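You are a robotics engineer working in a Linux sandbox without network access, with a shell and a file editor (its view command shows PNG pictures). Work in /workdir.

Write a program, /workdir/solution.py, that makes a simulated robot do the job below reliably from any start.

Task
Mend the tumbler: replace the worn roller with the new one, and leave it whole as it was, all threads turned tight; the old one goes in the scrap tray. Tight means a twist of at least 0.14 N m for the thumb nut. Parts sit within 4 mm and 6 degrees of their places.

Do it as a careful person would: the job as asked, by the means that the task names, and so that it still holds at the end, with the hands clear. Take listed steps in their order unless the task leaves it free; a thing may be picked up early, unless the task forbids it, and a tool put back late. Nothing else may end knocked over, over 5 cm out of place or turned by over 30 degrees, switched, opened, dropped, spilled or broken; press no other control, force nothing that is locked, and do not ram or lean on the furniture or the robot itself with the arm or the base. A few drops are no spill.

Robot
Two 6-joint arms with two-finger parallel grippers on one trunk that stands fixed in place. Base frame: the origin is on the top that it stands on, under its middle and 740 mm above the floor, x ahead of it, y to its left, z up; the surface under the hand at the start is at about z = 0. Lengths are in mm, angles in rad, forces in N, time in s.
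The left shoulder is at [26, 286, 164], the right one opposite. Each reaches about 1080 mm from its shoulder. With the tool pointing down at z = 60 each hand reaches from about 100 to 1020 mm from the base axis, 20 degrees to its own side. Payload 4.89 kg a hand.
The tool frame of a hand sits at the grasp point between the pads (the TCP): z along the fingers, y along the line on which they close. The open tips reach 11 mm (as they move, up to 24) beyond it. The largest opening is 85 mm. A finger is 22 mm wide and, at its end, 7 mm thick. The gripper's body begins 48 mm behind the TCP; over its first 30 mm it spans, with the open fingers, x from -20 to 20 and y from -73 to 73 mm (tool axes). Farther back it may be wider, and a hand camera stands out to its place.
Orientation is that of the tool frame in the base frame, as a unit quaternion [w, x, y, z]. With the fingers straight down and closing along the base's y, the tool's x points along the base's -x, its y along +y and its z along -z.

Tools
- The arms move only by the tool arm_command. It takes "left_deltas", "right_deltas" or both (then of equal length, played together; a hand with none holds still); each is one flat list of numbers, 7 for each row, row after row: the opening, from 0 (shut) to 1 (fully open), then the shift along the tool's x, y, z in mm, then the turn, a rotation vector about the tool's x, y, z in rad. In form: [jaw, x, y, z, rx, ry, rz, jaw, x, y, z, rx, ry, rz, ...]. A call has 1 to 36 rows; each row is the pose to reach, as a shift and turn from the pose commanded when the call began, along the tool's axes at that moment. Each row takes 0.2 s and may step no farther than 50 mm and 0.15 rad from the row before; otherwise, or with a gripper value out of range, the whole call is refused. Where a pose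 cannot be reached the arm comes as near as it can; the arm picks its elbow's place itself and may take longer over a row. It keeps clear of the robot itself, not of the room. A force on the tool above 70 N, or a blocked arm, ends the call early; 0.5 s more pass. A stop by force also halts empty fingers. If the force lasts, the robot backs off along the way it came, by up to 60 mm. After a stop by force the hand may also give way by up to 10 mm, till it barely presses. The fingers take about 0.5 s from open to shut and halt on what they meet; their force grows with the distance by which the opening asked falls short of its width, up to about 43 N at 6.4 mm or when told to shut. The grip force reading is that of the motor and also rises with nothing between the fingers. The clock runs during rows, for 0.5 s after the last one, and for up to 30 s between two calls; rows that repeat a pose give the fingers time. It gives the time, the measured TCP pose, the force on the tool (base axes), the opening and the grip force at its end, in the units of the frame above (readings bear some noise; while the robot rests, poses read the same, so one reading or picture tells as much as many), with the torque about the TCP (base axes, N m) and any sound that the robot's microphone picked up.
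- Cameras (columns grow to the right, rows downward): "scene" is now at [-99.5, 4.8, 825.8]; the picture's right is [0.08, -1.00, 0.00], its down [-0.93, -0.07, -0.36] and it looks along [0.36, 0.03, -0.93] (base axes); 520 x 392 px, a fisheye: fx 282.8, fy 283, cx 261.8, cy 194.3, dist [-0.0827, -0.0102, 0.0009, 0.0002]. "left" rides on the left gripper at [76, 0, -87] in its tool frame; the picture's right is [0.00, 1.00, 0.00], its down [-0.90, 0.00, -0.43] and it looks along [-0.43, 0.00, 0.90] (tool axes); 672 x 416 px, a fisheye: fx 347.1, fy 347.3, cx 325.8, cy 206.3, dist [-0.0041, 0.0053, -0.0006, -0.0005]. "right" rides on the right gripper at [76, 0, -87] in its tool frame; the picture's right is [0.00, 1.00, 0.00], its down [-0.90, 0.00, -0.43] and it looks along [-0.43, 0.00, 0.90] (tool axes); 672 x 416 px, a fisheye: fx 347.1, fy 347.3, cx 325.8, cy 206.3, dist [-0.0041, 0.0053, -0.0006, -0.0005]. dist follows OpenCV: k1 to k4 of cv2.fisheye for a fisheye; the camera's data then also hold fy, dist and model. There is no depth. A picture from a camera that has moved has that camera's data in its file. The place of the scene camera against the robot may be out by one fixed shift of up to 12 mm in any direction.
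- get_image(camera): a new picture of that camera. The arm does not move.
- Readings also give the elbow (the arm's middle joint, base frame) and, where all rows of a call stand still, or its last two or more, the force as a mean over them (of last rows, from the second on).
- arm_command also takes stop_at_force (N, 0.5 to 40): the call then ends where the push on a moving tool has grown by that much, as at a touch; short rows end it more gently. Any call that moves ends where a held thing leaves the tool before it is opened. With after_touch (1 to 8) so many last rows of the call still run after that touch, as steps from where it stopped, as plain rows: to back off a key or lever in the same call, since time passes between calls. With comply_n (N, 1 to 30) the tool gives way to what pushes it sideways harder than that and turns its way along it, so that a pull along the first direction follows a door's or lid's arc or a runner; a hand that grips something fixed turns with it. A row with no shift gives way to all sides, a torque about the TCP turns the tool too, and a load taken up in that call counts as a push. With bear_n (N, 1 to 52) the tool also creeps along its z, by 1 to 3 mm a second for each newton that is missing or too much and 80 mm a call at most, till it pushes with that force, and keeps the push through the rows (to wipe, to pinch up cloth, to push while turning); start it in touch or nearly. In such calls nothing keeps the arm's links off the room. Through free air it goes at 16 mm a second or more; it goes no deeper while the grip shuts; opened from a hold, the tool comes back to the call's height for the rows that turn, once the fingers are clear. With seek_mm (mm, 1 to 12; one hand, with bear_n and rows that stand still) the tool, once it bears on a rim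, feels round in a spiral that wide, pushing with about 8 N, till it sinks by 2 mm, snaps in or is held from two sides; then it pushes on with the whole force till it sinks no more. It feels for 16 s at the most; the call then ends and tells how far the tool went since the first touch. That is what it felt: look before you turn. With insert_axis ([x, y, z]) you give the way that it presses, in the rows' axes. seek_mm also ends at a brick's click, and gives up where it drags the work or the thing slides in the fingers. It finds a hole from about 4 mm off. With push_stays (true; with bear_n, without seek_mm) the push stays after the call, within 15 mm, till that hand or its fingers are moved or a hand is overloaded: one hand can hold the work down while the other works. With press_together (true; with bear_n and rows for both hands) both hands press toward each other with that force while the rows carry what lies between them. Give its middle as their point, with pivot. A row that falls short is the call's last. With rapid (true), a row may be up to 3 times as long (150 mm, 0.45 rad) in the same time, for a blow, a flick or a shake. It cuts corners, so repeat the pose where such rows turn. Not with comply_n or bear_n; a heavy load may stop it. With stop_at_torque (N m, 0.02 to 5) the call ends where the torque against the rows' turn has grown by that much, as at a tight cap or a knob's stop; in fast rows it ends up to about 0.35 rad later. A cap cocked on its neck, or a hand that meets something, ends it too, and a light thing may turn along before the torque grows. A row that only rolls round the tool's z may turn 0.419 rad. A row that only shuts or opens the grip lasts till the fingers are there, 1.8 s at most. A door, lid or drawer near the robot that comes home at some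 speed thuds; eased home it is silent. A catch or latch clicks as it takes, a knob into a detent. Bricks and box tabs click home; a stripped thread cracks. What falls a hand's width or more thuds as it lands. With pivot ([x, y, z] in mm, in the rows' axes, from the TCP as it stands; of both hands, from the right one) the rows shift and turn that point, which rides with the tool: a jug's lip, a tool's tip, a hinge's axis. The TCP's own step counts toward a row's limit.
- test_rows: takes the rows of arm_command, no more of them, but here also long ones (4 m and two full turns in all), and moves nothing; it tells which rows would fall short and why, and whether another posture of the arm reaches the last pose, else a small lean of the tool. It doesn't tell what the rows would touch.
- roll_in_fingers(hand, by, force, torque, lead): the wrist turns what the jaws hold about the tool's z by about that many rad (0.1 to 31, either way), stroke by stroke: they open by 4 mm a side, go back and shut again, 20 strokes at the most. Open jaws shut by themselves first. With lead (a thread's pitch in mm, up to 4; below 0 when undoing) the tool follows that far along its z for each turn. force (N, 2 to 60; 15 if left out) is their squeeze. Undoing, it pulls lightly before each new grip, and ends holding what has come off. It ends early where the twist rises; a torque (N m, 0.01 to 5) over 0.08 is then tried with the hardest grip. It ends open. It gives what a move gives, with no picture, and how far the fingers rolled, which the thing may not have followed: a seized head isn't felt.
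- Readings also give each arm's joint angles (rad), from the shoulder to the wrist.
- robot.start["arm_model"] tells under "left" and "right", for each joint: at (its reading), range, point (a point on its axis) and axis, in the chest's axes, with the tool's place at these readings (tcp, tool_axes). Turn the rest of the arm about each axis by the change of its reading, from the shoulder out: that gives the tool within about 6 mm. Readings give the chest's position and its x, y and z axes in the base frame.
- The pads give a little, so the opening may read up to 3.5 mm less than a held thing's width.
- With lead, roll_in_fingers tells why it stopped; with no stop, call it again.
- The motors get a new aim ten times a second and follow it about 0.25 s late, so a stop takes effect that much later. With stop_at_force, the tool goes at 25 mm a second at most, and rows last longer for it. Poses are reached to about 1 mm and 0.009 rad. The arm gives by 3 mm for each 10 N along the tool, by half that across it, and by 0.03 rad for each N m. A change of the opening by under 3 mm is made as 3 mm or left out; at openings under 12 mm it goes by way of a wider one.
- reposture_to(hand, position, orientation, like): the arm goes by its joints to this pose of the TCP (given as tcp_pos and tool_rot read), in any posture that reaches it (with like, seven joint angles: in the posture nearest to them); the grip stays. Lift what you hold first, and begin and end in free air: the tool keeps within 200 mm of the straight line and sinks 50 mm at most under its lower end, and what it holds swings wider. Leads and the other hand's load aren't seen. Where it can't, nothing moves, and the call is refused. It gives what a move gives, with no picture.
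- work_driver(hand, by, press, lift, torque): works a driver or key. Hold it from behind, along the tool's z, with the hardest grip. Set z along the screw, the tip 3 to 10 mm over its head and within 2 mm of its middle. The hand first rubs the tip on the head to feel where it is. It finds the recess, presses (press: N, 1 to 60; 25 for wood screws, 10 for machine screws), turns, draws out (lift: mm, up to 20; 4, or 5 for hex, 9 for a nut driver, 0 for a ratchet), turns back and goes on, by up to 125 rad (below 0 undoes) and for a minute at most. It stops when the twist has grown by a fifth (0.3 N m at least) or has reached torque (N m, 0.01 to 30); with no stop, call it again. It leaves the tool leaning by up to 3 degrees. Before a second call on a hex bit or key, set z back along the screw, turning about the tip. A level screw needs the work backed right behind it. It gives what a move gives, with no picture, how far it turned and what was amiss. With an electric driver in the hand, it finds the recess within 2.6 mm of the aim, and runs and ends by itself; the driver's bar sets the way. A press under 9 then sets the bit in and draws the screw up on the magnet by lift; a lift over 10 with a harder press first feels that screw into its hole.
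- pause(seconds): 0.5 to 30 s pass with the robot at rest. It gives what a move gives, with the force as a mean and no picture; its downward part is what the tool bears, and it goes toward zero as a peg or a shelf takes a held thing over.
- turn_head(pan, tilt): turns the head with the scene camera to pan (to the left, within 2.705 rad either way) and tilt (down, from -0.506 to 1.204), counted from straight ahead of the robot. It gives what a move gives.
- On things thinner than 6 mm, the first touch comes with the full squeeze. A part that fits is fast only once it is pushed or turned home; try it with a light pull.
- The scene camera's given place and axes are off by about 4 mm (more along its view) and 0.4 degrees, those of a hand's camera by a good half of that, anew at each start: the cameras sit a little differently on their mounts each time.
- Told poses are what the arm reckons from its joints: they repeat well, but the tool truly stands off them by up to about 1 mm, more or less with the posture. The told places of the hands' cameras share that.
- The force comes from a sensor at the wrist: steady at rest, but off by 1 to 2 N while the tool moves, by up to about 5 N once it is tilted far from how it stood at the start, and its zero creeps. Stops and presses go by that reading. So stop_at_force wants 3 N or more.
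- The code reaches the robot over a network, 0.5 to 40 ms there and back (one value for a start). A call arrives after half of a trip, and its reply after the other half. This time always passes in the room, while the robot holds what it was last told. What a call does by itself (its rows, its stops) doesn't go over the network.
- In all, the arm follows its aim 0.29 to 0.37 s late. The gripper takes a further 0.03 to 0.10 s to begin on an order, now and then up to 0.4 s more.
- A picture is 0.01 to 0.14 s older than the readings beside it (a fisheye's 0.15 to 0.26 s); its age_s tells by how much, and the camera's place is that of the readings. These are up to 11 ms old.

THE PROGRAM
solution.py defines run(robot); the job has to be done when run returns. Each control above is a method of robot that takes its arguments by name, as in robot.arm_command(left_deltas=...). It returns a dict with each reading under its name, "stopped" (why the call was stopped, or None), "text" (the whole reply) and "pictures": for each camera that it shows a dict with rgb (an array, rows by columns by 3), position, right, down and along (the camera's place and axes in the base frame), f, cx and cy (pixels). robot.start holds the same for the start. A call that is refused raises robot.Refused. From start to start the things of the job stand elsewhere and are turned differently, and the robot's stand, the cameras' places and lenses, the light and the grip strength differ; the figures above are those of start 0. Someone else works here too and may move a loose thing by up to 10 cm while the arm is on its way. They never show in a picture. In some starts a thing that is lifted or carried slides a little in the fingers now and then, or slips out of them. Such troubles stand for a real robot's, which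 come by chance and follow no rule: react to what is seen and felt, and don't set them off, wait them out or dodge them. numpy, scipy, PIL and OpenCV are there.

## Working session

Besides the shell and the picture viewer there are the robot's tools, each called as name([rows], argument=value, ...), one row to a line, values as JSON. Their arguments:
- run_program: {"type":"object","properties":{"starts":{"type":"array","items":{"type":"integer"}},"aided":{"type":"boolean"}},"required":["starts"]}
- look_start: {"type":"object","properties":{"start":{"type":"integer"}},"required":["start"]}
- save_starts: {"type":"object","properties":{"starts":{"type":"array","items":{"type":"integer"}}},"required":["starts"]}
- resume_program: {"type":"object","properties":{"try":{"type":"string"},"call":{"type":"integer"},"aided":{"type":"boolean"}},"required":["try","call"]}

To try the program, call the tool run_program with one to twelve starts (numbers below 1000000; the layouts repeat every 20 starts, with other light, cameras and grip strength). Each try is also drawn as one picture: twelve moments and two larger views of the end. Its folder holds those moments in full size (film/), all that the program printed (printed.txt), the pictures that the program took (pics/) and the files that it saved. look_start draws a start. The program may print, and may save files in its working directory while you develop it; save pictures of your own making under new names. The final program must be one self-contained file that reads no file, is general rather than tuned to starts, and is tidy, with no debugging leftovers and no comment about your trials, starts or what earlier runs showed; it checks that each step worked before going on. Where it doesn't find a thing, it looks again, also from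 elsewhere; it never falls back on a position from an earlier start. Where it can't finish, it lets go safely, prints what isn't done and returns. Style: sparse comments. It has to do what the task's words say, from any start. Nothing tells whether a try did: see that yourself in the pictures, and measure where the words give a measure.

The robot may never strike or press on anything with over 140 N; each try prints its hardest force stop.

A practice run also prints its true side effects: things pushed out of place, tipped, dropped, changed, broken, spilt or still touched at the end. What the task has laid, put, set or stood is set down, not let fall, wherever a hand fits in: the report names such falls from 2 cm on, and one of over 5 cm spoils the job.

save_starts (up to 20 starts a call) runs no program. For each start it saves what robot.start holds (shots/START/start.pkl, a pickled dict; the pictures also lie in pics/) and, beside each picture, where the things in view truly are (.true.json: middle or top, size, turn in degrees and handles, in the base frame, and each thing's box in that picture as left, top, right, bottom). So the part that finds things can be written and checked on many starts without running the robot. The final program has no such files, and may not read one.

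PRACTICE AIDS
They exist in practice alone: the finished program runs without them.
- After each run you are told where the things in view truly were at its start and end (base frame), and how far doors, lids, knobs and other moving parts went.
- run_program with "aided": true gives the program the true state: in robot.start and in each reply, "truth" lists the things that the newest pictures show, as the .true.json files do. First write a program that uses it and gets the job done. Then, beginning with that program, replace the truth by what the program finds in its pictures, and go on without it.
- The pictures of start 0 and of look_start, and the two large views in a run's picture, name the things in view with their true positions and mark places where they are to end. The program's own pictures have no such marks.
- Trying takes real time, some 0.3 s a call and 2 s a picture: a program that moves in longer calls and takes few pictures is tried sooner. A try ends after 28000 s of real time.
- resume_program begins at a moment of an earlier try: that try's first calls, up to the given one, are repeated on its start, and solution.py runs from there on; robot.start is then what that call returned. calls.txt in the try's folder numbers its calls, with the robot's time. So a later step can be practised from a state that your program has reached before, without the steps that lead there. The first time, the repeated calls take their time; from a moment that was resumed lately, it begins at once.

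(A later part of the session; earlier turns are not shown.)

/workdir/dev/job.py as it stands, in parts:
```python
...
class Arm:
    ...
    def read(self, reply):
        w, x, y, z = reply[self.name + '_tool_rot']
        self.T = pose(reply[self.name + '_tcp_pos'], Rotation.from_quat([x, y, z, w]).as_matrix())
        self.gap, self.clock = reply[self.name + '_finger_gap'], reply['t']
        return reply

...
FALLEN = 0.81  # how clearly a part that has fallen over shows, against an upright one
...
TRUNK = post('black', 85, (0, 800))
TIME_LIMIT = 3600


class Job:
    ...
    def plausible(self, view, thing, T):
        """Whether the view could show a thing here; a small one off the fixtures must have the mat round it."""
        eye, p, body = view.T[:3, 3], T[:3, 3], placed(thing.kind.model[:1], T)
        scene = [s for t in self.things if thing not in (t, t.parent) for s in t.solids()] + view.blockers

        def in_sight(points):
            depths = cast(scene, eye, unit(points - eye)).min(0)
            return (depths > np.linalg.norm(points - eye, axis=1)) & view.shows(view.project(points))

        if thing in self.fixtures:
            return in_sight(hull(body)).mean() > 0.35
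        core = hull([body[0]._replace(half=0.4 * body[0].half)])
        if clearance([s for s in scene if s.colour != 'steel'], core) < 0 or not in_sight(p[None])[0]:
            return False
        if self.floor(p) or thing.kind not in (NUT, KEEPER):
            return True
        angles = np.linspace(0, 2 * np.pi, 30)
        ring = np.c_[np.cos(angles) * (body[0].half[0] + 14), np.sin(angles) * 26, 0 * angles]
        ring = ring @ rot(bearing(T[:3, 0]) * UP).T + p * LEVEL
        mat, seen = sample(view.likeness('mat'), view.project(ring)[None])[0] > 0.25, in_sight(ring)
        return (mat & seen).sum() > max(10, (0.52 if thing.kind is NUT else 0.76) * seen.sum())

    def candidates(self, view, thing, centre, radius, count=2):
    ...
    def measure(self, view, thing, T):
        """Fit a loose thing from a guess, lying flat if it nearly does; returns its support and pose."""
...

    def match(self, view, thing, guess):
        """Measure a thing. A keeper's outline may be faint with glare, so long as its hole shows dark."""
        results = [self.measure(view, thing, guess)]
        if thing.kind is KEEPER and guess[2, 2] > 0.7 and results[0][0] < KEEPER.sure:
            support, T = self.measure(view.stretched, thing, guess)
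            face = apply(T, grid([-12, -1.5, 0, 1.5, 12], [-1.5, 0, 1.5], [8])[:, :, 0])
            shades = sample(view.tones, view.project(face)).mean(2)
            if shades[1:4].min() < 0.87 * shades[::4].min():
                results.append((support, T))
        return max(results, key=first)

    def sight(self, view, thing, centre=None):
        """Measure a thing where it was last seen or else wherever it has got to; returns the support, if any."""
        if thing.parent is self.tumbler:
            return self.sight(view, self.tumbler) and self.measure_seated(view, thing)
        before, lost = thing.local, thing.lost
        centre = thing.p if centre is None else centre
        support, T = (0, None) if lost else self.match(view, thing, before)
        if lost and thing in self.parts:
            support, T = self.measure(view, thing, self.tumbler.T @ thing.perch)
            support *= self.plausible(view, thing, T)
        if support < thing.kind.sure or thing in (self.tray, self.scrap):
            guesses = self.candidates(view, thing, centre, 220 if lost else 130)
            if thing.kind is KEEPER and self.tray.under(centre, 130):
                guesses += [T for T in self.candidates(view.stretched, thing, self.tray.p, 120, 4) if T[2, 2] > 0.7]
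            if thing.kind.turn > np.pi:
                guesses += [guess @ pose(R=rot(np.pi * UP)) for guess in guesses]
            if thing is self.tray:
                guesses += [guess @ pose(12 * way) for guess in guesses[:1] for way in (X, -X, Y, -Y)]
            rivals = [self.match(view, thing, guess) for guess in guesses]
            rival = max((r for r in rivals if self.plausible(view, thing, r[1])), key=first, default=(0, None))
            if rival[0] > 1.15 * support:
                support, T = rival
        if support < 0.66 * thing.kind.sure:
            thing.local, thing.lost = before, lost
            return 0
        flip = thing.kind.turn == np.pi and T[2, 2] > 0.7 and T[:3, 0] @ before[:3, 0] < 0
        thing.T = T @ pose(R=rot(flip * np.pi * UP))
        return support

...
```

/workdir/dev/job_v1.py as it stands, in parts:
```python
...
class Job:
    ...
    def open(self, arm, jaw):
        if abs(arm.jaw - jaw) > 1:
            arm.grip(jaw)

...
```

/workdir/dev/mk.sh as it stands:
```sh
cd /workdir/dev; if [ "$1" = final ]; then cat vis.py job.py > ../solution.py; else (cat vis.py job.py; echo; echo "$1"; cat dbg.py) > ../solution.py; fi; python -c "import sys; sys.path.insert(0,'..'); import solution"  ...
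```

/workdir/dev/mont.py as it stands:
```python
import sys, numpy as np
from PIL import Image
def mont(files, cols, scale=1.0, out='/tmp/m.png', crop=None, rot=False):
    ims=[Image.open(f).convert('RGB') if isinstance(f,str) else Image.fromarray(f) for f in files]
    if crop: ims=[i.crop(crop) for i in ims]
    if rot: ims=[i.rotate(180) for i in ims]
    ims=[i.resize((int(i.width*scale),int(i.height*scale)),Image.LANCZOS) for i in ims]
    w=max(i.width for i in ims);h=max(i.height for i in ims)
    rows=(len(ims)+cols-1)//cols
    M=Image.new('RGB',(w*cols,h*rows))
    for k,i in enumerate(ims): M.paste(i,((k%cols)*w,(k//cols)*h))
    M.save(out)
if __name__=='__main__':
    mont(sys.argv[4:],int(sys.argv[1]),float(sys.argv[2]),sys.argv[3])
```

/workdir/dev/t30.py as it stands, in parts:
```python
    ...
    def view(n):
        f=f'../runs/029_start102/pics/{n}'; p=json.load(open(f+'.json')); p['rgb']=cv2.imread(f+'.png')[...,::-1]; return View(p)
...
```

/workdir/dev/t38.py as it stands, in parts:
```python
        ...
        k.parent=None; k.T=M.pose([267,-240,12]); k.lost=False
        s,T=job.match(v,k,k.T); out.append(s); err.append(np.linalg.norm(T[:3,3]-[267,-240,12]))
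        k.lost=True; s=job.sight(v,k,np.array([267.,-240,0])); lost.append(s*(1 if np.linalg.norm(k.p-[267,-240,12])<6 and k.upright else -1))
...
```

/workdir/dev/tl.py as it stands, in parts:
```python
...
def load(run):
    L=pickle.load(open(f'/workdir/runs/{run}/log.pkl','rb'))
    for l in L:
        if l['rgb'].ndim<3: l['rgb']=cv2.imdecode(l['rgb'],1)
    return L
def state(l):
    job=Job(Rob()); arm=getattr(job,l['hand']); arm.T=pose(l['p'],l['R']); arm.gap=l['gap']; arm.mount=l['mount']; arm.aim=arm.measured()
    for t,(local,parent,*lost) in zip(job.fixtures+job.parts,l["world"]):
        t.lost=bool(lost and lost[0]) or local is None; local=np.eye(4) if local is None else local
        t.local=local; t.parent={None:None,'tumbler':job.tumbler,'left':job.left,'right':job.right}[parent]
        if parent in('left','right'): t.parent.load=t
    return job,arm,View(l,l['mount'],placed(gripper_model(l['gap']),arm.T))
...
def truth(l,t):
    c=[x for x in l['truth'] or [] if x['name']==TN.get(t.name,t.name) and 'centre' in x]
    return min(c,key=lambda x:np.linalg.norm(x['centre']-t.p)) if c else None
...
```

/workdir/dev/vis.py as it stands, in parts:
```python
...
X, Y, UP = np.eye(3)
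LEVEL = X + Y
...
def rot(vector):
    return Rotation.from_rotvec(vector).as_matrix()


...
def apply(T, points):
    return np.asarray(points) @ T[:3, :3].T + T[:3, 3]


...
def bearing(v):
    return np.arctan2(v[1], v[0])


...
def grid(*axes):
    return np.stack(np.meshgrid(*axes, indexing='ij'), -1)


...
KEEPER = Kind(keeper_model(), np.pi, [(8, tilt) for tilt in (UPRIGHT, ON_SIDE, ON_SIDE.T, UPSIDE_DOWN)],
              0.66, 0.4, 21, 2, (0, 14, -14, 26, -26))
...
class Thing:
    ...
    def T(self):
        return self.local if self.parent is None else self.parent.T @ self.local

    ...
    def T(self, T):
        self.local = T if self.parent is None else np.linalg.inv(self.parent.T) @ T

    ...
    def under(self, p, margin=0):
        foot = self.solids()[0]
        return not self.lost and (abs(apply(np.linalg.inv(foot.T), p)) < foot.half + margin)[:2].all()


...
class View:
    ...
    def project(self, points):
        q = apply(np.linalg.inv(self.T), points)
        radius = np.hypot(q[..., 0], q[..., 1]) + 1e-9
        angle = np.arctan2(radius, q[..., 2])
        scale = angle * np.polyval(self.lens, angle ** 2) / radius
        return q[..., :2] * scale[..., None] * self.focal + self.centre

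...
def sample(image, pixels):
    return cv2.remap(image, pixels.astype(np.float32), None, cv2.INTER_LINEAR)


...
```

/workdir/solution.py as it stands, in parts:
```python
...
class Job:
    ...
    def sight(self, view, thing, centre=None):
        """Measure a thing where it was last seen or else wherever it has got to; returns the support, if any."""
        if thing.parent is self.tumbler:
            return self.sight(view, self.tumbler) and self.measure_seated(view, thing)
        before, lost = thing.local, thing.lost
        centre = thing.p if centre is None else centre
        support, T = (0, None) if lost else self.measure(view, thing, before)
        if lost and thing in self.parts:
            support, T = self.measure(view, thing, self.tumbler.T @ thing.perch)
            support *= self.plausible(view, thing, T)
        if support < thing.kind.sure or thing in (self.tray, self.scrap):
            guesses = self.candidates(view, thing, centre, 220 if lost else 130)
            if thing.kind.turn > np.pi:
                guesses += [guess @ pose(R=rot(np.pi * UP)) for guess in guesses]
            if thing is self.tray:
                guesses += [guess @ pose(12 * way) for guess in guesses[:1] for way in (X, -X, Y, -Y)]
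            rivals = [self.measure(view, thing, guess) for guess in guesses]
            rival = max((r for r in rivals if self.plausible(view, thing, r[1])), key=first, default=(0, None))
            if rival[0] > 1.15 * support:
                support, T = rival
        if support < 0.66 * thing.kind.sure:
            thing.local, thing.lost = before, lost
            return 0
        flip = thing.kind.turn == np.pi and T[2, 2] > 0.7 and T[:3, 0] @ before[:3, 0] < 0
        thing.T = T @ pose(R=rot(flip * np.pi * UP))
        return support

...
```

```bash
cd /workdir/dev; kill -- -$(cat /tmp/bash_jobs.1000/afd91d5c4968/pid) 2>/dev/null; python3 - <<'E'
s=open('job.py').read()
a=s[s.index("            face = apply(T, grid([-12"):s.index("                results.append((support, T))")]
b="""            rings = apply(T, np.multiply.outer([1.6, 6], CIRCLE) + 8 * UP)
            hole, face = sample(view.tones, view.project(rings)).mean(2).min(1)
            if hole < 0.85 * face:
"""
s=s.replace(a,b)
a="""        angles = np.linspace(0, 2 * np.pi, 30)
        ring = np.c_[np.cos(angles) * (body[0].half[0] + 14), np.sin(angles) * 26, 0 * angles]
        ring = ring @ rot(bearing(T[:3, 0]) * UP).T + p * LEVEL
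"""
assert a in s
s=s.replace(a,"        ring = CIRCLE * [body[0].half[0] + 14, 26, 0] @ rot(bearing(T[:3, 0]) * UP).T + p * LEVEL\n")
s=s.replace("TIME_LIMIT = 3600\n","CIRCLE = np.array([rot(angle * UP) @ X for angle in np.linspace(0, 2 * np.pi, 30)])\nTIME_LIMIT = 3600\n")
open('job.py','w').write(s)
E
cat > t37.py <<'E'
from tl import *
import time
for run,I in (('028_start2',(48,50,79,81,82,90)),('027_start12',(61,62)),('027_start2',(51,52,67,70,84,121))):
  L=load(run)
  for i in I:
    l=L[i]; job,arm,v=state(l); t=time.time()
    k=max([k for k in job.keepers if k.lost or k.parent is None and np.linalg.norm((k.p-l['p'])[:2])<15],key=lambda k:k.lost)
    s=job.sight(v,k,np.array([*l['p'][:2],0])); c=truth(l,k); print(run,i,round(s,2),'true',c and (c['centre'],c.get('tilt')),'got',s and (k.p,np.degrees(np.arccos(k.T[2,2])).round()),'%.0fs'%(time.time()-t),flush=True)
E
export OMP_NUM_THREADS=1; python3 t38.py & python3 t37.py; wait
```

```text
028_start2 48 0 true ([263.0, -201.0, 12.0], 90) got 0 8s
028_start2 50 0 true ([263.0, -201.0, 12.0], 90) got 0 7s
028_start2 79 0.53 true ([222.0, -214.0, 12.0], 0) got (array([ 221.51, -213.97,   12.  ]), np.float64(0.0)) 11s
028_start2 81 0.52 true ([222.0, -214.0, 12.0], 0) got (array([ 220.55, -213.29,   11.99]), np.float64(0.0)) 10s
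028_start2 82 0.52 true ([222.0, -214.0, 12.0], 0) got (array([ 221.56, -213.46,   11.99]), np.float64(0.0)) 10s
028_start2 90 0 true ([222.0, -214.0, 12.0], 0) got 0 10s
027_start12 61 0.44 true ([309.0, -361.0, 12.0], 90) got (array([ 253.29, -230.38,   12.  ]), np.float64(0.0)) 4s
027_start12 62 0.44 true ([309.0, -361.0, 12.0], 90) got (array([ 308.6 , -361.77,   12.  ]), np.float64(0.0)) 4s
(0, 200, 1) [0.79 0.73 0.42 0.46 0.8  0.42 0.55 0.29 0.32 0.31] [0.9 0.8 2.2 2.4 0.9 1.9 2.7 3.7 0.8 2.8] search [0.79 0.73 0.   0.   0.8  0.   0.56 0.   0.   0.  ]
027_start2 51 0.52 true ([278.0, -203.0, 12.0], 180) got (array([ 277.51, -200.96,   11.99]), np.float64(0.0)) 13s
027_start2 52 0.67 true ([278.0, -203.0, 12.0], 180) got (array([ 277.12, -203.43,   12.  ]), np.float64(0.0)) 7s
027_start2 67 0.54 true ([286.0, -180.0, 12.0], 180) got (array([ 285.25, -180.06,   11.99]), np.float64(0.0)) 15s
027_start2 70 0.48 true ([286.0, -180.0, 12.0], 180) got (array([ 287.98, -178.3 ,   12.  ]), np.float64(0.0)) 11s
027_start2 84 0 true ([257.0, -141.0, 12.0], 90) got 0 13s
027_start2 121 0 true ([289.0, -154.0, 12.0], 90) got 0 9s
```

```bash
cd /workdir/dev; python3 - <<'E'
s=open('job.py').read()
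for a,b in (("and guess[2, 2] > 0.7 and results","and abs(guess[2, 2]) > 0.7 and results"),
("CIRCLE) + 8 * UP)","CIRCLE) + (8 if T[2, 2] > 0 else -2) * UP)"),
("if hole < 0.85 * face:","if face > max(0.9, 1.18 * hole):")):
    assert s.count(a)==1; s=s.replace(a,b)
open('job.py','w').write(s)
E
export OMP_NUM_THREADS=1; python3 t38.py & python3 t37.py | sed 's/array//; s/np.float64//'; wait
```

```text
(0, 200, 1) [0.79 0.73 0.42 0.46 0.8  0.42 0.55 0.29 0.32 0.31] [0.9 0.8 2.2 2.4 0.9 1.9 2.7 3.7 0.8 2.8] search [0.79 0.73 0.   0.   0.8  0.   0.56 0.   0.   0.  ]
028_start2 48 0 true ([263.0, -201.0, 12.0], 90) got 0 10s
028_start2 50 0 true ([263.0, -201.0, 12.0], 90) got 0 7s
028_start2 79 0.53 true ([222.0, -214.0, 12.0], 0) got (([ 221.51, -213.97,   12.  ]), (0.0)) 11s
028_start2 81 0.57 true ([222.0, -214.0, 12.0], 0) got (([ 219.34, -212.37,   12.  ]), (180.0)) 11s
028_start2 82 0.56 true ([222.0, -214.0, 12.0], 0) got (([ 224.7 , -211.52,   12.  ]), (180.0)) 11s
028_start2 90 0 true ([222.0, -214.0, 12.0], 0) got 0 14s
027_start12 61 0.44 true ([309.0, -361.0, 12.0], 90) got (([ 253.29, -230.38,   12.  ]), (0.0)) 5s
027_start12 62 0.44 true ([309.0, -361.0, 12.0], 90) got (([ 308.6 , -361.77,   12.  ]), (0.0)) 4s
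027_start2 51 0.66 true ([278.0, -203.0, 12.0], 180) got (([ 276.21, -203.17,   11.99]), (180.0)) 13s
027_start2 52 0.74 true ([278.0, -203.0, 12.0], 180) got (([ 277.39, -201.74,   12.01]), (180.0)) 0s
027_start2 67 0.61 true ([286.0, -180.0, 12.0], 180) got (([ 286.85, -179.5 ,   12.  ]), (180.0)) 11s
027_start2 70 0.59 true ([286.0, -180.0, 12.0], 180) got (([ 285.15, -179.6 ,   12.  ]), (180.0)) 11s
027_start2 84 0 true ([257.0, -141.0, 12.0], 90) got 0 14s
027_start2 121 0 true ([289.0, -154.0, 12.0], 90) got 0 8s
```

```bash
cd /workdir/dev; python3 - <<'E'
s=open('job.py').read()
a=s[s.index("    def match("):s.index("    def sight(")]
s=s.replace(a,'''    def through_glare(self, view, keeper, guess):
        """Measure a keeper whose outline may be faint with glare; that counts only if its hole shows dark."""
        if abs(guess[2, 2]) < 0.7 or not self.tray.under(guess[:3, 3]):
            return 0, guess
        support, T = self.measure(view.stretched, keeper, guess)
        top, weight = (8, 1) if T[2, 2] > 0 else (-2, FALLEN)
        rings = apply(T, np.multiply.outer([1.6, 6], CIRCLE) + top * UP)
        hole, face = sample(view.tones, view.project(rings)).mean(2).min(1)
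        return support * weight * (face > max(0.9, 1.18 * hole)), T

''')
for a,b in (("else self.match(view, thing, before)\n","""else self.measure(view, thing, before)
        if thing.kind is KEEPER and not lost and support < KEEPER.sure:
            support, T = max((support, T), self.through_glare(view, thing, before), key=first)
"""),
("""            if thing.kind is KEEPER and self.tray.under(centre, 130):
                guesses += [T for T in self.candidates(view.stretched, thing, self.tray.p, 120, 4) if T[2, 2] > 0.7]
""",""),
("rivals = [self.match(view, thing, guess) for guess in guesses]\n","""rivals = [self.measure(view, thing, guess) for guess in guesses]
            if thing.kind is KEEPER and self.tray.under(centre, 130):
                guesses += self.candidates(view.stretched, thing, self.tray.p, 120, count=3)
                rivals += [self.through_glare(view, thing, guess) for guess in guesses]
""")):
    assert s.count(a)==1,a; s=s.replace(a,b)
open('job.py','w').write(s)
E
sed -i 's/job.match(/job.through_glare(/' t38.py
export OMP_NUM_THREADS=1; python3 t38.py & python3 t37.py | sed 's/array//; s/np.float64//'; wait; sh mk.sh ""
```

```text
(0, 200, 1) [0.79 0.73 0.42 0.46 0.8  0.42 0.55 0.   0.   0.  ] [0.9 0.8 2.2 2.4 0.9 1.9 2.7 4.4 0.5 4.9] search [0.79 0.73 0.   0.   0.8  0.   0.56 0.   0.   0.  ]
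028_start2 48 0 true ([263.0, -201.0, 12.0], 90) got 0 9s
028_start2 50 0 true ([263.0, -201.0, 12.0], 90) got 0 7s
028_start2 79 0.53 true ([222.0, -214.0, 12.0], 0) got (([ 221.51, -213.97,   12.  ]), (0.0)) 10s
028_start2 81 0.52 true ([222.0, -214.0, 12.0], 0) got (([ 220.55, -213.29,   11.99]), (0.0)) 10s
028_start2 82 0.52 true ([222.0, -214.0, 12.0], 0) got (([ 221.56, -213.46,   11.99]), (0.0)) 10s
028_start2 90 0 true ([222.0, -214.0, 12.0], 0) got 0 8s
027_start12 61 0 true ([309.0, -361.0, 12.0], 90) got 0 4s
027_start12 62 0 true ([309.0, -361.0, 12.0], 90) got 0 4s
027_start2 51 0.53 true ([278.0, -203.0, 12.0], 180) got (([ 276.21, -203.17,   11.99]), (180.0)) 10s
027_start2 52 0.6 true ([278.0, -203.0, 12.0], 180) got (([ 277.39, -201.74,   12.01]), (180.0)) 8s
027_start2 67 0.54 true ([286.0, -180.0, 12.0], 180) got (([ 285.25, -180.06,   11.99]), (0.0)) 12s
027_start2 70 0.48 true ([286.0, -180.0, 12.0], 180) got (([ 285.15, -179.62,   12.  ]), (180.0)) 12s
027_start2 84 0 true ([257.0, -141.0, 12.0], 90) got 0 17s
027_start2 121 0 true ([289.0, -154.0, 12.0], 90) got 0 12s
1351 ../solution.py
```

run_program(starts=[112,249,261,209,262,229,211,206,217,283,282,255], aided=true)

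```text
start 112: the program ran to its end; ended at 1301 s after 320 calls; force stops 0; side effects: none; picture: runs/038_start112/film.png
truly, at the start (base frame, mm): rock tumbler base middle [140.0, -16.0, 51.0], turned -78.0 degrees; new roller middle [220.0, 191.0, 16.0], turned -22.0 degrees; bearing keeper middle [126.0, 49.0, 83.0], turned -78.0 degrees; bearing keeper middle [152.0, -72.0, 83.0], turned -78.0 degrees; tumbler barrel middle [139.0, -11.0, 101.0], turned -78.0 degrees; thumb nut middle [126.0, 49.0, 97.0], turned -78.0 degrees; thumb nut middle [152.0, -72.0, 97.0], turned -78.0 degrees; worn roller middle [118.0, -21.0, 70.0], turned -78.0 degrees; scrap tray top [368.0, -14.0, 4.0], turned 82.0 degrees; leaflet middle [542.0, -21.0, 133.0], turned -91.0 degrees; steel parts tray middle [301.0, -295.0, 7.0], turned -90.0 degrees; purple amethyst sprig middle [438.0, -490.0, 36.0], turned -90.0 degrees; scrap tray middle [368.0, -14.0, 14.0], turned 82.0 degrees; orange carnelian sprig middle [377.0, -490.0, 36.0], turned -90.0 degrees; orange carnelian sprig middle [316.0, -490.0, 36.0], turned -90.0 degrees; red garnet sprig middle [438.0, -550.0, 36.0], turned -90.0 degrees
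truly, at the end (base frame, mm): rock tumbler base middle [138.0, -18.0, 51.0], turned -78.0 degrees; black idle roller middle [158.0, -8.0, 70.0], turned -78.0 degrees; new roller middle [116.0, -22.0, 70.0], turned -78.0 degrees; bearing keeper middle [124.0, 48.0, 83.0], turned -78.0 degrees; bearing keeper middle [149.0, -74.0, 83.0], turned -78.0 degrees; tumbler barrel middle [136.0, -12.0, 100.0], turned -78.0 degrees; thumb nut middle [149.0, -74.0, 97.0], turned 170.0 degrees; worn roller middle [368.0, -13.0, 16.0], turned 82.0 degrees; scrap tray top [368.0, -14.0, 4.0], turned 82.0 degrees; purple amethyst sprig middle [438.0, -490.0, 36.0], turned -90.0 degrees; orange carnelian sprig middle [377.0, -490.0, 36.0], turned -90.0 degrees; orange carnelian sprig middle [316.0, -490.0, 36.0], turned -90.0 degrees; red garnet sprig middle [438.0, -550.0, 36.0], turned -90.0 degrees; green aventurine sprig middle [377.0, -550.0, 36.0], turned -90.0 degrees; yellow citrine sprig middle [316.0, -550.0, 36.0], turned -90.0 degrees; green aventurine sprig middle [255.0, -490.0, 36.0], turned -90.0 degrees
The tumbler is mended.

start 249: the program ran to its end; ended at 1289 s after 334 calls; force stops 0; side effects: none; picture: runs/038_start249/film.png
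truly, at the start (base frame, mm): rock tumbler base middle [217.0, -13.0, 51.0], turned -89.0 degrees; black idle roller middle [239.0, -8.0, 70.0], turned -89.0 degrees; new roller middle [221.0, 187.0, 17.0], turned 161.0 degrees; bearing keeper middle [216.0, 54.0, 83.0], turned -89.0 degrees; bearing keeper middle [218.0, -70.0, 83.0], turned -89.0 degrees; tumbler barrel middle [217.0, -8.0, 101.0], turned -89.0 degrees; thumb nut middle [216.0, 54.0, 97.0], turned -89.0 degrees; thumb nut middle [218.0, -70.0, 97.0], turned -89.0 degrees; worn roller middle [195.0, -13.0, 70.0], turned -89.0 degrees; scrap tray top [416.0, 99.0, 4.0], turned 83.0 degrees; leaflet middle [615.0, -87.0, 133.0], turned -90.0 degrees; steel parts tray middle [351.0, -295.0, 7.0], turned -90.0 degrees; scrap tray middle [416.0, 99.0, 14.0], turned 83.0 degrees; roller cradle middle [275.0, 173.0, 13.0], turned -113.0 degrees; purple amethyst sprig middle [488.0, -490.0, 36.0], turned -90.0 degrees; orange carnelian sprig middle [427.0, -490.0, 36.0], turned -90.0 degrees
truly, at the end (base frame, mm): rock tumbler base middle [215.0, -15.0, 51.0], turned -90.0 degrees; black idle roller middle [237.0, -9.0, 70.0], turned -90.0 degrees; new roller middle [193.0, -14.0, 70.0], turned -90.0 degrees; bearing keeper middle [215.0, 53.0, 83.0], turned -90.0 degrees; bearing keeper middle [215.0, -71.0, 83.0], turned -90.0 degrees; tumbler barrel middle [215.0, -9.0, 100.0], turned -90.0 degrees; thumb nut middle [215.0, 52.0, 97.0], turned 155.0 degrees; thumb nut middle [215.0, -72.0, 97.0], turned 163.0 degrees; worn roller middle [416.0, 101.0, 16.0], turned 83.0 degrees; scrap tray top [416.0, 99.0, 4.0], turned 83.0 degrees; orange carnelian sprig middle [427.0, -490.0, 36.0], turned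 -90.0 degrees; orange carnelian sprig middle [366.0, -490.0, 36.0], turned -90.0 degrees; purple amethyst sprig middle [488.0, -490.0, 36.0], turned -90.0 degrees; green aventurine sprig middle [305.0, -490.0, 36.0], turned -90.0 degrees; green aventurine sprig middle [427.0, -550.0, 36.0], turned -90.0 degrees; yellow citrine sprig middle [366.0, -550.0, 36.0], turned -90.0 degrees
install thumb nut: the fingers did not close on it; The tumbler is mended.

start 261: the program ran to its end; ended at 1693 s after 471 calls; force stops 0; side effects: none; picture: runs/038_start261/film.png
truly, at the start (base frame, mm): rock tumbler base middle [338.0, -60.0, 51.0], turned -88.0 degrees; black idle roller middle [360.0, -54.0, 70.0], turned -88.0 degrees; new roller middle [162.0, 110.0, 17.0], turned 139.0 degrees; bearing keeper middle [336.0, 8.0, 83.0], turned -88.0 degrees; bearing keeper middle [340.0, -117.0, 83.0], turned -88.0 degrees; tumbler barrel middle [338.0, -55.0, 101.0], turned -88.0 degrees; thumb nut middle [336.0, 7.0, 97.0], turned -88.0 degrees; thumb nut middle [340.0, -117.0, 97.0], turned -88.0 degrees; worn roller middle [316.0, -60.0, 70.0], turned -88.0 degrees; scrap tray top [401.0, 165.0, 4.0], turned -90.0 degrees; leaflet middle [616.0, -9.0, 133.0], turned -91.0 degrees; scrap tray middle [401.0, 165.0, 14.0], turned -90.0 degrees; steel parts tray middle [351.0, -295.0, 7.0], turned -90.0 degrees; purple amethyst sprig middle [488.0, -490.0, 36.0], turned -90.0 degrees; orange carnelian sprig middle [427.0, -490.0, 36.0], turned -90.0 degrees; orange carnelian sprig middle [366.0, -490.0, 36.0], turned -90.0 degrees
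truly, at the end (base frame, mm): rock tumbler base middle [335.0, -61.0, 51.0], turned -89.0 degrees; black idle roller middle [357.0, -54.0, 70.0], turned -89.0 degrees; new roller middle [313.0, -60.0, 70.0], turned -89.0 degrees; bearing keeper middle [334.0, 7.0, 83.0], turned 92.0 degrees; bearing keeper middle [336.0, -117.0, 83.0], turned -88.0 degrees; tumbler barrel middle [335.0, -55.0, 100.0], turned -89.0 degrees; thumb nut middle [334.0, 6.0, 97.0], turned -101.0 degrees; thumb nut middle [336.0, -118.0, 97.0], turned -11.0 degrees; worn roller middle [402.0, 162.0, 16.0], turned -90.0 degrees; scrap tray top [401.0, 165.0, 4.0], turned -90.0 degrees; orange carnelian sprig middle [427.0, -490.0, 36.0], turned -90.0 degrees; orange carnelian sprig middle [366.0, -490.0, 36.0], turned -90.0 degrees; purple amethyst sprig middle [488.0, -490.0, 36.0], turned -90.0 degrees; green aventurine sprig middle [305.0, -490.0, 36.0], turned -90.0 degrees; green aventurine sprig middle [427.0, -550.0, 36.0], turned -90.0 degrees; yellow citrine sprig middle [366.0, -550.0, 36.0], turned -90.0 degrees
install keeper: it does not sit right; The tumbler is mended.

start 209: the program ran to its end; ended at 1254 s after 321 calls; force stops 0; side effects: none; picture: runs/038_start209/film.png
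truly, at the start (base frame, mm): rock tumbler base middle [217.0, -13.0, 51.0], turned -89.0 degrees; black idle roller middle [239.0, -8.0, 70.0], turned -89.0 degrees; new roller middle [221.0, 187.0, 17.0], turned 161.0 degrees; bearing keeper middle [216.0, 54.0, 83.0], turned -89.0 degrees; bearing keeper middle [218.0, -70.0, 83.0], turned -89.0 degrees; tumbler barrel middle [217.0, -8.0, 101.0], turned -89.0 degrees; thumb nut middle [216.0, 54.0, 97.0], turned -89.0 degrees; thumb nut middle [218.0, -70.0, 97.0], turned -89.0 degrees; worn roller middle [195.0, -13.0, 70.0], turned -89.0 degrees; scrap tray top [416.0, 99.0, 4.0], turned 83.0 degrees; leaflet middle [615.0, -87.0, 133.0], turned -90.0 degrees; scrap tray middle [416.0, 99.0, 14.0], turned 83.0 degrees; steel parts tray middle [351.0, -295.0, 7.0], turned -90.0 degrees; roller cradle middle [275.0, 173.0, 13.0], turned -113.0 degrees; purple amethyst sprig middle [488.0, -490.0, 36.0], turned -90.0 degrees; orange carnelian sprig middle [427.0, -490.0, 36.0], turned -90.0 degrees
truly, at the end (base frame, mm): rock tumbler base middle [216.0, -14.0, 51.0], turned -90.0 degrees; black idle roller middle [238.0, -9.0, 70.0], turned -90.0 degrees; new roller middle [194.0, -13.0, 70.0], turned -90.0 degrees; bearing keeper middle [216.0, 54.0, 83.0], turned -90.0 degrees; bearing keeper middle [216.0, -72.0, 83.0], turned -90.0 degrees; tumbler barrel middle [216.0, -9.0, 100.0], turned -90.0 degrees; thumb nut middle [215.0, 53.0, 97.0], turned 76.0 degrees; thumb nut middle [216.0, -71.0, 97.0], turned 166.0 degrees; worn roller middle [417.0, 101.0, 16.0], turned 83.0 degrees; scrap tray top [416.0, 99.0, 4.0], turned 83.0 degrees; orange carnelian sprig middle [427.0, -490.0, 36.0], turned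 -90.0 degrees; orange carnelian sprig middle [366.0, -490.0, 36.0], turned -90.0 degrees; purple amethyst sprig middle [488.0, -490.0, 36.0], turned -90.0 degrees; green aventurine sprig middle [305.0, -490.0, 36.0], turned -90.0 degrees; green aventurine sprig middle [427.0, -550.0, 36.0], turned -90.0 degrees; yellow citrine sprig middle [366.0, -550.0, 36.0], turned -90.0 degrees
The tumbler is mended.

start 262: the program ran to its end; ended at 1255 s after 324 calls; force stops 0; side effects: none; picture: runs/038_start262/film.png
truly, at the start (base frame, mm): rock tumbler base middle [190.0, 2.0, 51.0], turned -66.0 degrees; black idle roller middle [208.0, 15.0, 70.0], turned -66.0 degrees; new roller middle [198.0, 231.0, 16.0], turned -44.0 degrees; bearing keeper middle [162.0, 63.0, 83.0], turned -66.0 degrees; bearing keeper middle [213.0, -50.0, 83.0], turned -66.0 degrees; tumbler barrel middle [188.0, 6.0, 101.0], turned -66.0 degrees; thumb nut middle [213.0, -50.0, 97.0], turned -66.0 degrees; worn roller middle [170.0, -7.0, 70.0], turned -66.0 degrees; scrap tray top [351.0, 215.0, 4.0], turned -90.0 degrees; leaflet middle [559.0, -24.0, 133.0], turned -86.0 degrees; scrap tray middle [351.0, 215.0, 14.0], turned -90.0 degrees; roller cradle middle [245.0, 196.0, 13.0], turned -105.0 degrees; label feeder middle [272.0, 665.0, 38.0], turned -90.0 degrees; steel parts tray middle [301.0, -245.0, 7.0], turned -90.0 degrees; address label middle [232.0, 665.0, 75.0], turned -90.0 degrees
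truly, at the end (base frame, mm): rock tumbler base middle [187.0, 0.0, 51.0], turned -66.0 degrees; black idle roller middle [205.0, 14.0, 70.0], turned -66.0 degrees; new roller middle [166.0, -8.0, 70.0], turned -66.0 degrees; bearing keeper middle [160.0, 62.0, 83.0], turned -66.0 degrees; bearing keeper middle [209.0, -52.0, 83.0], turned -66.0 degrees; tumbler barrel middle [185.0, 5.0, 100.0], turned -66.0 degrees; thumb nut middle [160.0, 61.0, 97.0], turned 107.0 degrees; thumb nut middle [210.0, -53.0, 97.0], turned -164.0 degrees; worn roller middle [352.0, 218.0, 16.0], turned 90.0 degrees; scrap tray top [351.0, 215.0, 4.0], turned -90.0 degrees; purple amethyst sprig middle [438.0, -440.0, 36.0], turned -90.0 degrees; orange carnelian sprig middle [377.0, -440.0, 36.0], turned -90.0 degrees; red garnet sprig middle [438.0, -500.0, 36.0], turned -90.0 degrees; green aventurine sprig middle [377.0, -500.0, 36.0], turned -90.0 degrees; orange carnelian sprig middle [316.0, -440.0, 36.0], turned -90.0 degrees; yellow citrine sprig middle [316.0, -500.0, 36.0], turned -90.0 degrees
The tumbler is mended.

start 229: the program ran to its end; ended at 1279 s after 327 calls; force stops 0; side effects: none; picture: runs/038_start229/film.png
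truly, at the start (base frame, mm): rock tumbler base middle [217.0, -13.0, 51.0], turned -89.0 degrees; black idle roller middle [239.0, -8.0, 70.0], turned -89.0 degrees; new roller middle [221.0, 187.0, 17.0], turned 161.0 degrees; bearing keeper middle [216.0, 54.0, 83.0], turned -89.0 degrees; bearing keeper middle [218.0, -70.0, 83.0], turned -89.0 degrees; tumbler barrel middle [217.0, -8.0, 101.0], turned -89.0 degrees; thumb nut middle [216.0, 54.0, 97.0], turned -89.0 degrees; thumb nut middle [218.0, -70.0, 97.0], turned -89.0 degrees; worn roller middle [195.0, -13.0, 70.0], turned -89.0 degrees; scrap tray top [416.0, 99.0, 4.0], turned 83.0 degrees; leaflet middle [615.0, -87.0, 133.0], turned -90.0 degrees; steel parts tray middle [351.0, -295.0, 7.0], turned -90.0 degrees; scrap tray middle [416.0, 99.0, 14.0], turned 83.0 degrees
truly, at the end (base frame, mm): rock tumbler base middle [215.0, -14.0, 51.0], turned -90.0 degrees; black idle roller middle [238.0, -9.0, 70.0], turned -90.0 degrees; new roller middle [193.0, -13.0, 70.0], turned -90.0 degrees; bearing keeper middle [215.0, 53.0, 83.0], turned -91.0 degrees; bearing keeper middle [215.0, -72.0, 83.0], turned -90.0 degrees; tumbler barrel middle [215.0, -8.0, 100.0], turned -90.0 degrees; thumb nut middle [215.0, 53.0, 97.0], turned 110.0 degrees; thumb nut middle [215.0, -71.0, 97.0], turned 168.0 degrees; worn roller middle [419.0, 103.0, 16.0], turned 83.0 degrees; scrap tray top [416.0, 99.0, 4.0], turned 83.0 degrees; orange carnelian sprig middle [427.0, -490.0, 36.0], turned -90.0 degrees; orange carnelian sprig middle [366.0, -490.0, 36.0], turned -90.0 degrees; purple amethyst sprig middle [488.0, -490.0, 36.0], turned -90.0 degrees; green aventurine sprig middle [305.0, -490.0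, 36.0], turned -90.0 degrees; green aventurine sprig middle [427.0, -550.0, 36.0], turned -90.0 degrees; yellow citrine sprig middle [366.0, -550.0, 36.0], turned -90.0 degrees
The tumbler is mended.

start 211: the program ran to its end; ended at 1301 s after 327 calls; force stops 0; side effects: none; picture: runs/038_start211/film.png
truly, at the start (base frame, mm): rock tumbler base middle [197.0, -89.0, 51.0], turned -78.0 degrees; black idle roller middle [217.0, -80.0, 70.0], turned -78.0 degrees; new roller middle [161.0, 156.0, 12.0], turned 79.0 degrees; bearing keeper middle [183.0, -23.0, 83.0], turned -78.0 degrees; bearing keeper middle [208.0, -145.0, 83.0], turned -78.0 degrees; tumbler barrel middle [196.0, -84.0, 101.0], turned -78.0 degrees; thumb nut middle [183.0, -23.0, 97.0], turned -78.0 degrees; thumb nut middle [208.0, -145.0, 97.0], turned -78.0 degrees; worn roller middle [175.0, -93.0, 70.0], turned -78.0 degrees; scrap tray top [351.0, 165.0, 4.0], turned -90.0 degrees; leaflet middle [532.0, -53.0, 133.0], turned -86.0 degrees; leaflet middle [580.0, -600.0, 133.0], turned -90.0 degrees; purple amethyst sprig middle [438.0, -490.0, 36.0], turned -90.0 degrees; scrap tray middle [351.0, 165.0, 14.0], turned -90.0 degrees; red garnet sprig middle [438.0, -550.0, 36.0], turned -90.0 degrees; orange carnelian sprig middle [377.0, -490.0, 36.0], turned -90.0 degrees
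truly, at the end (base frame, mm): rock tumbler base middle [193.0, -91.0, 51.0], turned -79.0 degrees; black idle roller middle [214.0, -80.0, 70.0], turned -79.0 degrees; new roller middle [172.0, -95.0, 70.0], turned -79.0 degrees; bearing keeper middle [180.0, -24.0, 83.0], turned -77.0 degrees; bearing keeper middle [205.0, -147.0, 83.0], turned -79.0 degrees; tumbler barrel middle [192.0, -85.0, 100.0], turned -79.0 degrees; thumb nut middle [180.0, -25.0, 97.0], turned 111.0 degrees; thumb nut middle [205.0, -147.0, 97.0], turned -11.0 degrees; worn roller middle [352.0, 162.0, 16.0], turned -90.0 degrees; scrap tray top [351.0, 165.0, 4.0], turned -90.0 degrees; purple amethyst sprig middle [438.0, -490.0, 36.0], turned -90.0 degrees; orange carnelian sprig middle [377.0, -490.0, 36.0], turned -90.0 degrees; orange carnelian sprig middle [316.0, -490.0, 36.0], turned -90.0 degrees; red garnet sprig middle [438.0, -550.0, 36.0], turned -90.0 degrees; green aventurine sprig middle [377.0, -550.0, 36.0], turned -90.0 degrees; yellow citrine sprig middle [316.0, -550.0, 36.0], turned -90.0 degrees
install new roller: the fingers met something; The tumbler is mended.

start 206: the program ran to its end; ended at 1282 s after 319 calls; force stops 0; side effects: none; picture: runs/038_start206/film.png
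truly, at the start (base frame, mm): rock tumbler base middle [415.0, -70.0, 51.0], turned -101.0 degrees; black idle roller middle [438.0, -69.0, 70.0], turned -101.0 degrees; new roller middle [205.0, 118.0, 12.0], turned -102.0 degrees; bearing keeper middle [428.0, -4.0, 83.0], turned -101.0 degrees; bearing keeper middle [404.0, -126.0, 83.0], turned -101.0 degrees; tumbler barrel middle [416.0, -65.0, 101.0], turned -101.0 degrees; thumb nut middle [428.0, -4.0, 97.0], turned -101.0 degrees; thumb nut middle [404.0, -126.0, 97.0], turned -101.0 degrees; worn roller middle [394.0, -65.0, 70.0], turned -101.0 degrees; scrap tray top [401.0, 165.0, 4.0], turned -90.0 degrees; leaflet middle [602.0, -81.0, 133.0], turned -91.0 degrees; scrap tray middle [401.0, 165.0, 14.0], turned -90.0 degrees; purple amethyst sprig middle [488.0, -490.0, 36.0], turned -90.0 degrees; orange carnelian sprig middle [427.0, -490.0, 36.0], turned -90.0 degrees; roller cradle middle [281.0, 155.0, 13.0], turned -90.0 degrees; steel parts tray middle [351.0, -295.0, 7.0], turned -90.0 degrees
truly, at the end (base frame, mm): rock tumbler base middle [413.0, -70.0, 51.0], turned -101.0 degrees; black idle roller middle [436.0, -69.0, 70.0], turned -101.0 degrees; new roller middle [391.0, -65.0, 70.0], turned -101.0 degrees; bearing keeper middle [426.0, -3.0, 83.0], turned -101.0 degrees; bearing keeper middle [401.0, -126.0, 83.0], turned -103.0 degrees; tumbler barrel middle [414.0, -65.0, 100.0], turned -101.0 degrees; thumb nut middle [426.0, -4.0, 97.0], turned -91.0 degrees; thumb nut middle [402.0, -126.0, 97.0], turned -101.0 degrees; worn roller middle [401.0, 161.0, 16.0], turned -90.0 degrees; scrap tray top [401.0, 165.0, 4.0], turned -90.0 degrees; orange carnelian sprig middle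 [427.0, -490.0, 36.0], turned -90.0 degrees; orange carnelian sprig middle [366.0, -490.0, 36.0], turned -90.0 degrees; purple amethyst sprig middle [488.0, -490.0, 36.0], turned -90.0 degrees; green aventurine sprig middle [305.0, -490.0, 36.0], turned -90.0 degrees; green aventurine sprig middle [427.0, -550.0, 36.0], turned -90.0 degrees; yellow citrine sprig middle [366.0, -550.0, 36.0], turned -90.0 degrees
The tumbler is mended.

start 217: the program ran to its end; ended at 1287 s after 320 calls; force stops 0; side effects: none; picture: runs/038_start217/film.png
truly, at the start (base frame, mm): rock tumbler base middle [366.0, -13.0, 51.0], turned -52.0 degrees; black idle roller middle [381.0, 5.0, 70.0], turned -52.0 degrees; new roller middle [144.0, 219.0, 16.0], turned 27.0 degrees; bearing keeper middle [325.0, 41.0, 83.0], turned -52.0 degrees; bearing keeper middle [401.0, -58.0, 83.0], turned -52.0 degrees; tumbler barrel middle [363.0, -9.0, 101.0], turned -52.0 degrees; thumb nut middle [325.0, 41.0, 97.0], turned -52.0 degrees; thumb nut middle [401.0, -58.0, 97.0], turned -52.0 degrees; worn roller middle [349.0, -26.0, 70.0], turned -52.0 degrees; scrap tray top [401.0, 215.0, 4.0], turned -90.0 degrees; leaflet middle [581.0, 16.0, 133.0], turned -90.0 degrees; scrap tray middle [401.0, 215.0, 14.0], turned -90.0 degrees; steel parts tray middle [351.0, -245.0, 7.0], turned -90.0 degrees; purple amethyst sprig middle [488.0, -440.0, 36.0], turned -90.0 degrees; orange carnelian sprig middle [427.0, -440.0, 36.0], turned -90.0 degrees; roller cradle middle [189.0, 214.0, 13.0], turned -71.0 degrees
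truly, at the end (base frame, mm): rock tumbler base middle [364.0, -15.0, 51.0], turned -53.0 degrees; black idle roller middle [378.0, 3.0, 70.0], turned -53.0 degrees; new roller middle [345.0, -27.0, 70.0], turned -53.0 degrees; bearing keeper middle [322.0, 39.0, 83.0], turned -53.0 degrees; bearing keeper middle [398.0, -60.0, 83.0], turned -52.0 degrees; tumbler barrel middle [360.0, -10.0, 100.0], turned -53.0 degrees; thumb nut middle [323.0, 39.0, 97.0], turned -72.0 degrees; thumb nut middle [398.0, -60.0, 97.0], turned -72.0 degrees; worn roller middle [402.0, 219.0, 16.0], turned 90.0 degrees; scrap tray top [401.0, 215.0, 4.0], turned -90.0 degrees; orange carnelian sprig middle [427.0, -440.0, 36.0], turned -90.0 degrees; orange carnelian sprig middle [366.0, -440.0, 36.0], turned -90.0 degrees; purple amethyst sprig middle [488.0, -440.0, 36.0], turned -90.0 degrees; green aventurine sprig middle [427.0, -500.0, 36.0], turned -90.0 degrees; yellow citrine sprig middle [366.0, -500.0, 36.0], turned -90.0 degrees; red garnet sprig middle [488.0, -500.0, 36.0], turned -90.0 degrees
The tumbler is mended.

start 283: the program ran to its end; ended at 1278 s after 343 calls; force stops 0; side effects: none; picture: runs/038_start283/film.png
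truly, at the start (base frame, mm): rock tumbler base middle [278.0, -74.0, 51.0], turned -98.0 degrees; new roller middle [78.0, 143.0, 12.0], turned 85.0 degrees; bearing keeper middle [287.0, -8.0, 83.0], turned -98.0 degrees; bearing keeper middle [271.0, -131.0, 83.0], turned -98.0 degrees; tumbler barrel middle [279.0, -69.0, 101.0], turned -98.0 degrees; worn roller middle [257.0, -71.0, 70.0], turned -98.0 degrees; scrap tray top [401.0, 165.0, 4.0], turned -90.0 degrees; leaflet middle [581.0, -60.0, 133.0], turned -87.0 degrees; purple amethyst sprig middle [488.0, -490.0, 36.0], turned -90.0 degrees; leaflet middle [630.0, -600.0, 133.0], turned -90.0 degrees; red garnet sprig middle [488.0, -550.0, 36.0], turned -90.0 degrees; orange carnelian sprig middle [427.0, -490.0, 36.0], turned -90.0 degrees; scrap tray middle [401.0, 165.0, 14.0], turned -90.0 degrees; green aventurine sprig middle [427.0, -550.0, 36.0], turned -90.0 degrees; steel parts tray middle [351.0, -295.0, 7.0], turned -90.0 degrees; orange carnelian sprig middle [366.0, -490.0, 36.0], turned -90.0 degrees
truly, at the end (base frame, mm): rock tumbler base middle [276.0, -75.0, 51.0], turned -98.0 degrees; black idle roller middle [299.0, -72.0, 70.0], turned -98.0 degrees; new roller middle [254.0, -71.0, 70.0], turned -98.0 degrees; bearing keeper middle [286.0, -8.0, 83.0], turned -98.0 degrees; bearing keeper middle [268.0, -131.0, 83.0], turned -98.0 degrees; tumbler barrel middle [277.0, -67.0, 100.0], turned -98.0 degrees; thumb nut middle [285.0, -8.0, 97.0], turned -101.0 degrees; thumb nut middle [268.0, -131.0, 97.0], turned 168.0 degrees; worn roller middle [402.0, 160.0, 16.0], turned -90.0 degrees; scrap tray top [401.0, 165.0, 4.0], turned -90.0 degrees; orange carnelian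 sprig middle [427.0, -490.0, 36.0], turned -90.0 degrees; orange carnelian sprig middle [366.0, -490.0, 36.0], turned -90.0 degrees; purple amethyst sprig middle [488.0, -490.0, 36.0], turned -90.0 degrees; green aventurine sprig middle [305.0, -490.0, 36.0], turned -90.0 degrees; green aventurine sprig middle [427.0, -550.0, 36.0], turned -90.0 degrees; yellow citrine sprig middle [366.0, -550.0, 36.0], turned -90.0 degrees
install keeper: the fingers did not close on it; The tumbler is mended.

start 282: the program ran to its end; ended at 1245 s after 331 calls; force stops 0; side effects: none; picture: runs/038_start282/film.png
truly, at the start (base frame, mm): rock tumbler base middle [190.0, 2.0, 51.0], turned -66.0 degrees; black idle roller middle [208.0, 15.0, 70.0], turned -66.0 degrees; new roller middle [198.0, 231.0, 16.0], turned -44.0 degrees; bearing keeper middle [162.0, 63.0, 83.0], turned -66.0 degrees; bearing keeper middle [213.0, -50.0, 83.0], turned -66.0 degrees; tumbler barrel middle [188.0, 6.0, 101.0], turned -66.0 degrees; thumb nut middle [162.0, 63.0, 97.0], turned -66.0 degrees; thumb nut middle [213.0, -50.0, 97.0], turned -66.0 degrees; worn roller middle [170.0, -7.0, 70.0], turned -66.0 degrees; scrap tray top [351.0, 215.0, 4.0], turned -90.0 degrees; leaflet middle [559.0, -24.0, 133.0], turned -86.0 degrees; address label middle [232.0, 665.0, 75.0], turned -90.0 degrees; label feeder middle [272.0, 665.0, 38.0], turned -90.0 degrees; scrap tray middle [351.0, 215.0, 14.0], turned -90.0 degrees
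truly, at the end (base frame, mm): rock tumbler base middle [187.0, 0.0, 51.0], turned -66.0 degrees; black idle roller middle [206.0, 14.0, 70.0], turned -66.0 degrees; new roller middle [166.0, -8.0, 70.0], turned -66.0 degrees; bearing keeper middle [160.0, 62.0, 83.0], turned -67.0 degrees; bearing keeper middle [210.0, -53.0, 83.0], turned -66.0 degrees; tumbler barrel middle [185.0, 5.0, 100.0], turned -66.0 degrees; thumb nut middle [160.0, 61.0, 97.0], turned -102.0 degrees; thumb nut middle [210.0, -52.0, 97.0], turned -164.0 degrees; worn roller middle [351.0, 213.0, 16.0], turned -90.0 degrees; scrap tray top [351.0, 215.0, 4.0], turned -90.0 degrees; purple amethyst sprig middle [438.0, -440.0, 36.0], turned -90.0 degrees; orange carnelian sprig middle [377.0, -440.0, 36.0], turned -90.0 degrees; red garnet sprig middle [438.0, -500.0, 36.0], turned -90.0 degrees; green aventurine sprig middle [377.0, -500.0, 36.0], turned -90.0 degrees; orange carnelian sprig middle [316.0, -440.0, 36.0], turned -90.0 degrees; yellow citrine sprig middle [316.0, -500.0, 36.0], turned -90.0 degrees
install thumb nut: the fingers met something; The tumbler is mended.

start 255: the program ran to its end; ended at 1240 s after 321 calls; force stops 0; side effects: none; picture: runs/038_start255/film.png
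truly, at the start (base frame, mm): rock tumbler base middle [233.0, -74.0, 51.0], turned -106.0 degrees; black idle roller middle [256.0, -75.0, 70.0], turned -106.0 degrees; new roller middle [166.0, 135.0, 12.0], turned -21.0 degrees; bearing keeper middle [251.0, -9.0, 83.0], turned -106.0 degrees; bearing keeper middle [218.0, -129.0, 83.0], turned -106.0 degrees; tumbler barrel middle [235.0, -69.0, 101.0], turned -106.0 degrees; thumb nut middle [251.0, -9.0, 97.0], turned -106.0 degrees; thumb nut middle [218.0, -128.0, 97.0], turned -106.0 degrees; worn roller middle [212.0, -67.0, 70.0], turned -106.0 degrees; scrap tray top [401.0, 165.0, 4.0], turned -90.0 degrees; leaflet middle [600.0, -48.0, 133.0], turned -94.0 degrees; steel parts tray middle [351.0, -295.0, 7.0], turned -90.0 degrees; purple amethyst sprig middle [488.0, -490.0, 36.0], turned -90.0 degrees; orange carnelian sprig middle [427.0, -490.0, 36.0], turned -90.0 degrees; orange carnelian sprig middle [366.0, -490.0, 36.0], turned -90.0 degrees; red garnet sprig middle [488.0, -550.0, 36.0], turned -90.0 degrees
truly, at the end (base frame, mm): rock tumbler base middle [231.0, -74.0, 51.0], turned -106.0 degrees; black idle roller middle [254.0, -75.0, 70.0], turned -106.0 degrees; new roller middle [210.0, -68.0, 70.0], turned -106.0 degrees; bearing keeper middle [250.0, -9.0, 83.0], turned -105.0 degrees; bearing keeper middle [216.0, -130.0, 83.0], turned -106.0 degrees; tumbler barrel middle [233.0, -69.0, 100.0], turned -106.0 degrees; thumb nut middle [250.0, -10.0, 97.0], turned 51.0 degrees; thumb nut middle [216.0, -129.0, 97.0], turned -39.0 degrees; worn roller middle [401.0, 170.0, 16.0], turned 90.0 degrees; scrap tray top [401.0, 165.0, 4.0], turned -90.0 degrees; orange carnelian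 sprig middle [427.0, -490.0, 36.0], turned -90.0 degrees; orange carnelian sprig middle [366.0, -490.0, 36.0], turned -90.0 degrees; purple amethyst sprig middle [488.0, -490.0, 36.0], turned -90.0 degrees; green aventurine sprig middle [305.0, -490.0, 36.0], turned -90.0 degrees; green aventurine sprig middle [427.0, -550.0, 36.0], turned -90.0 degrees; yellow citrine sprig middle [366.0, -550.0, 36.0], turned -90.0 degrees
The tumbler is mended.
```

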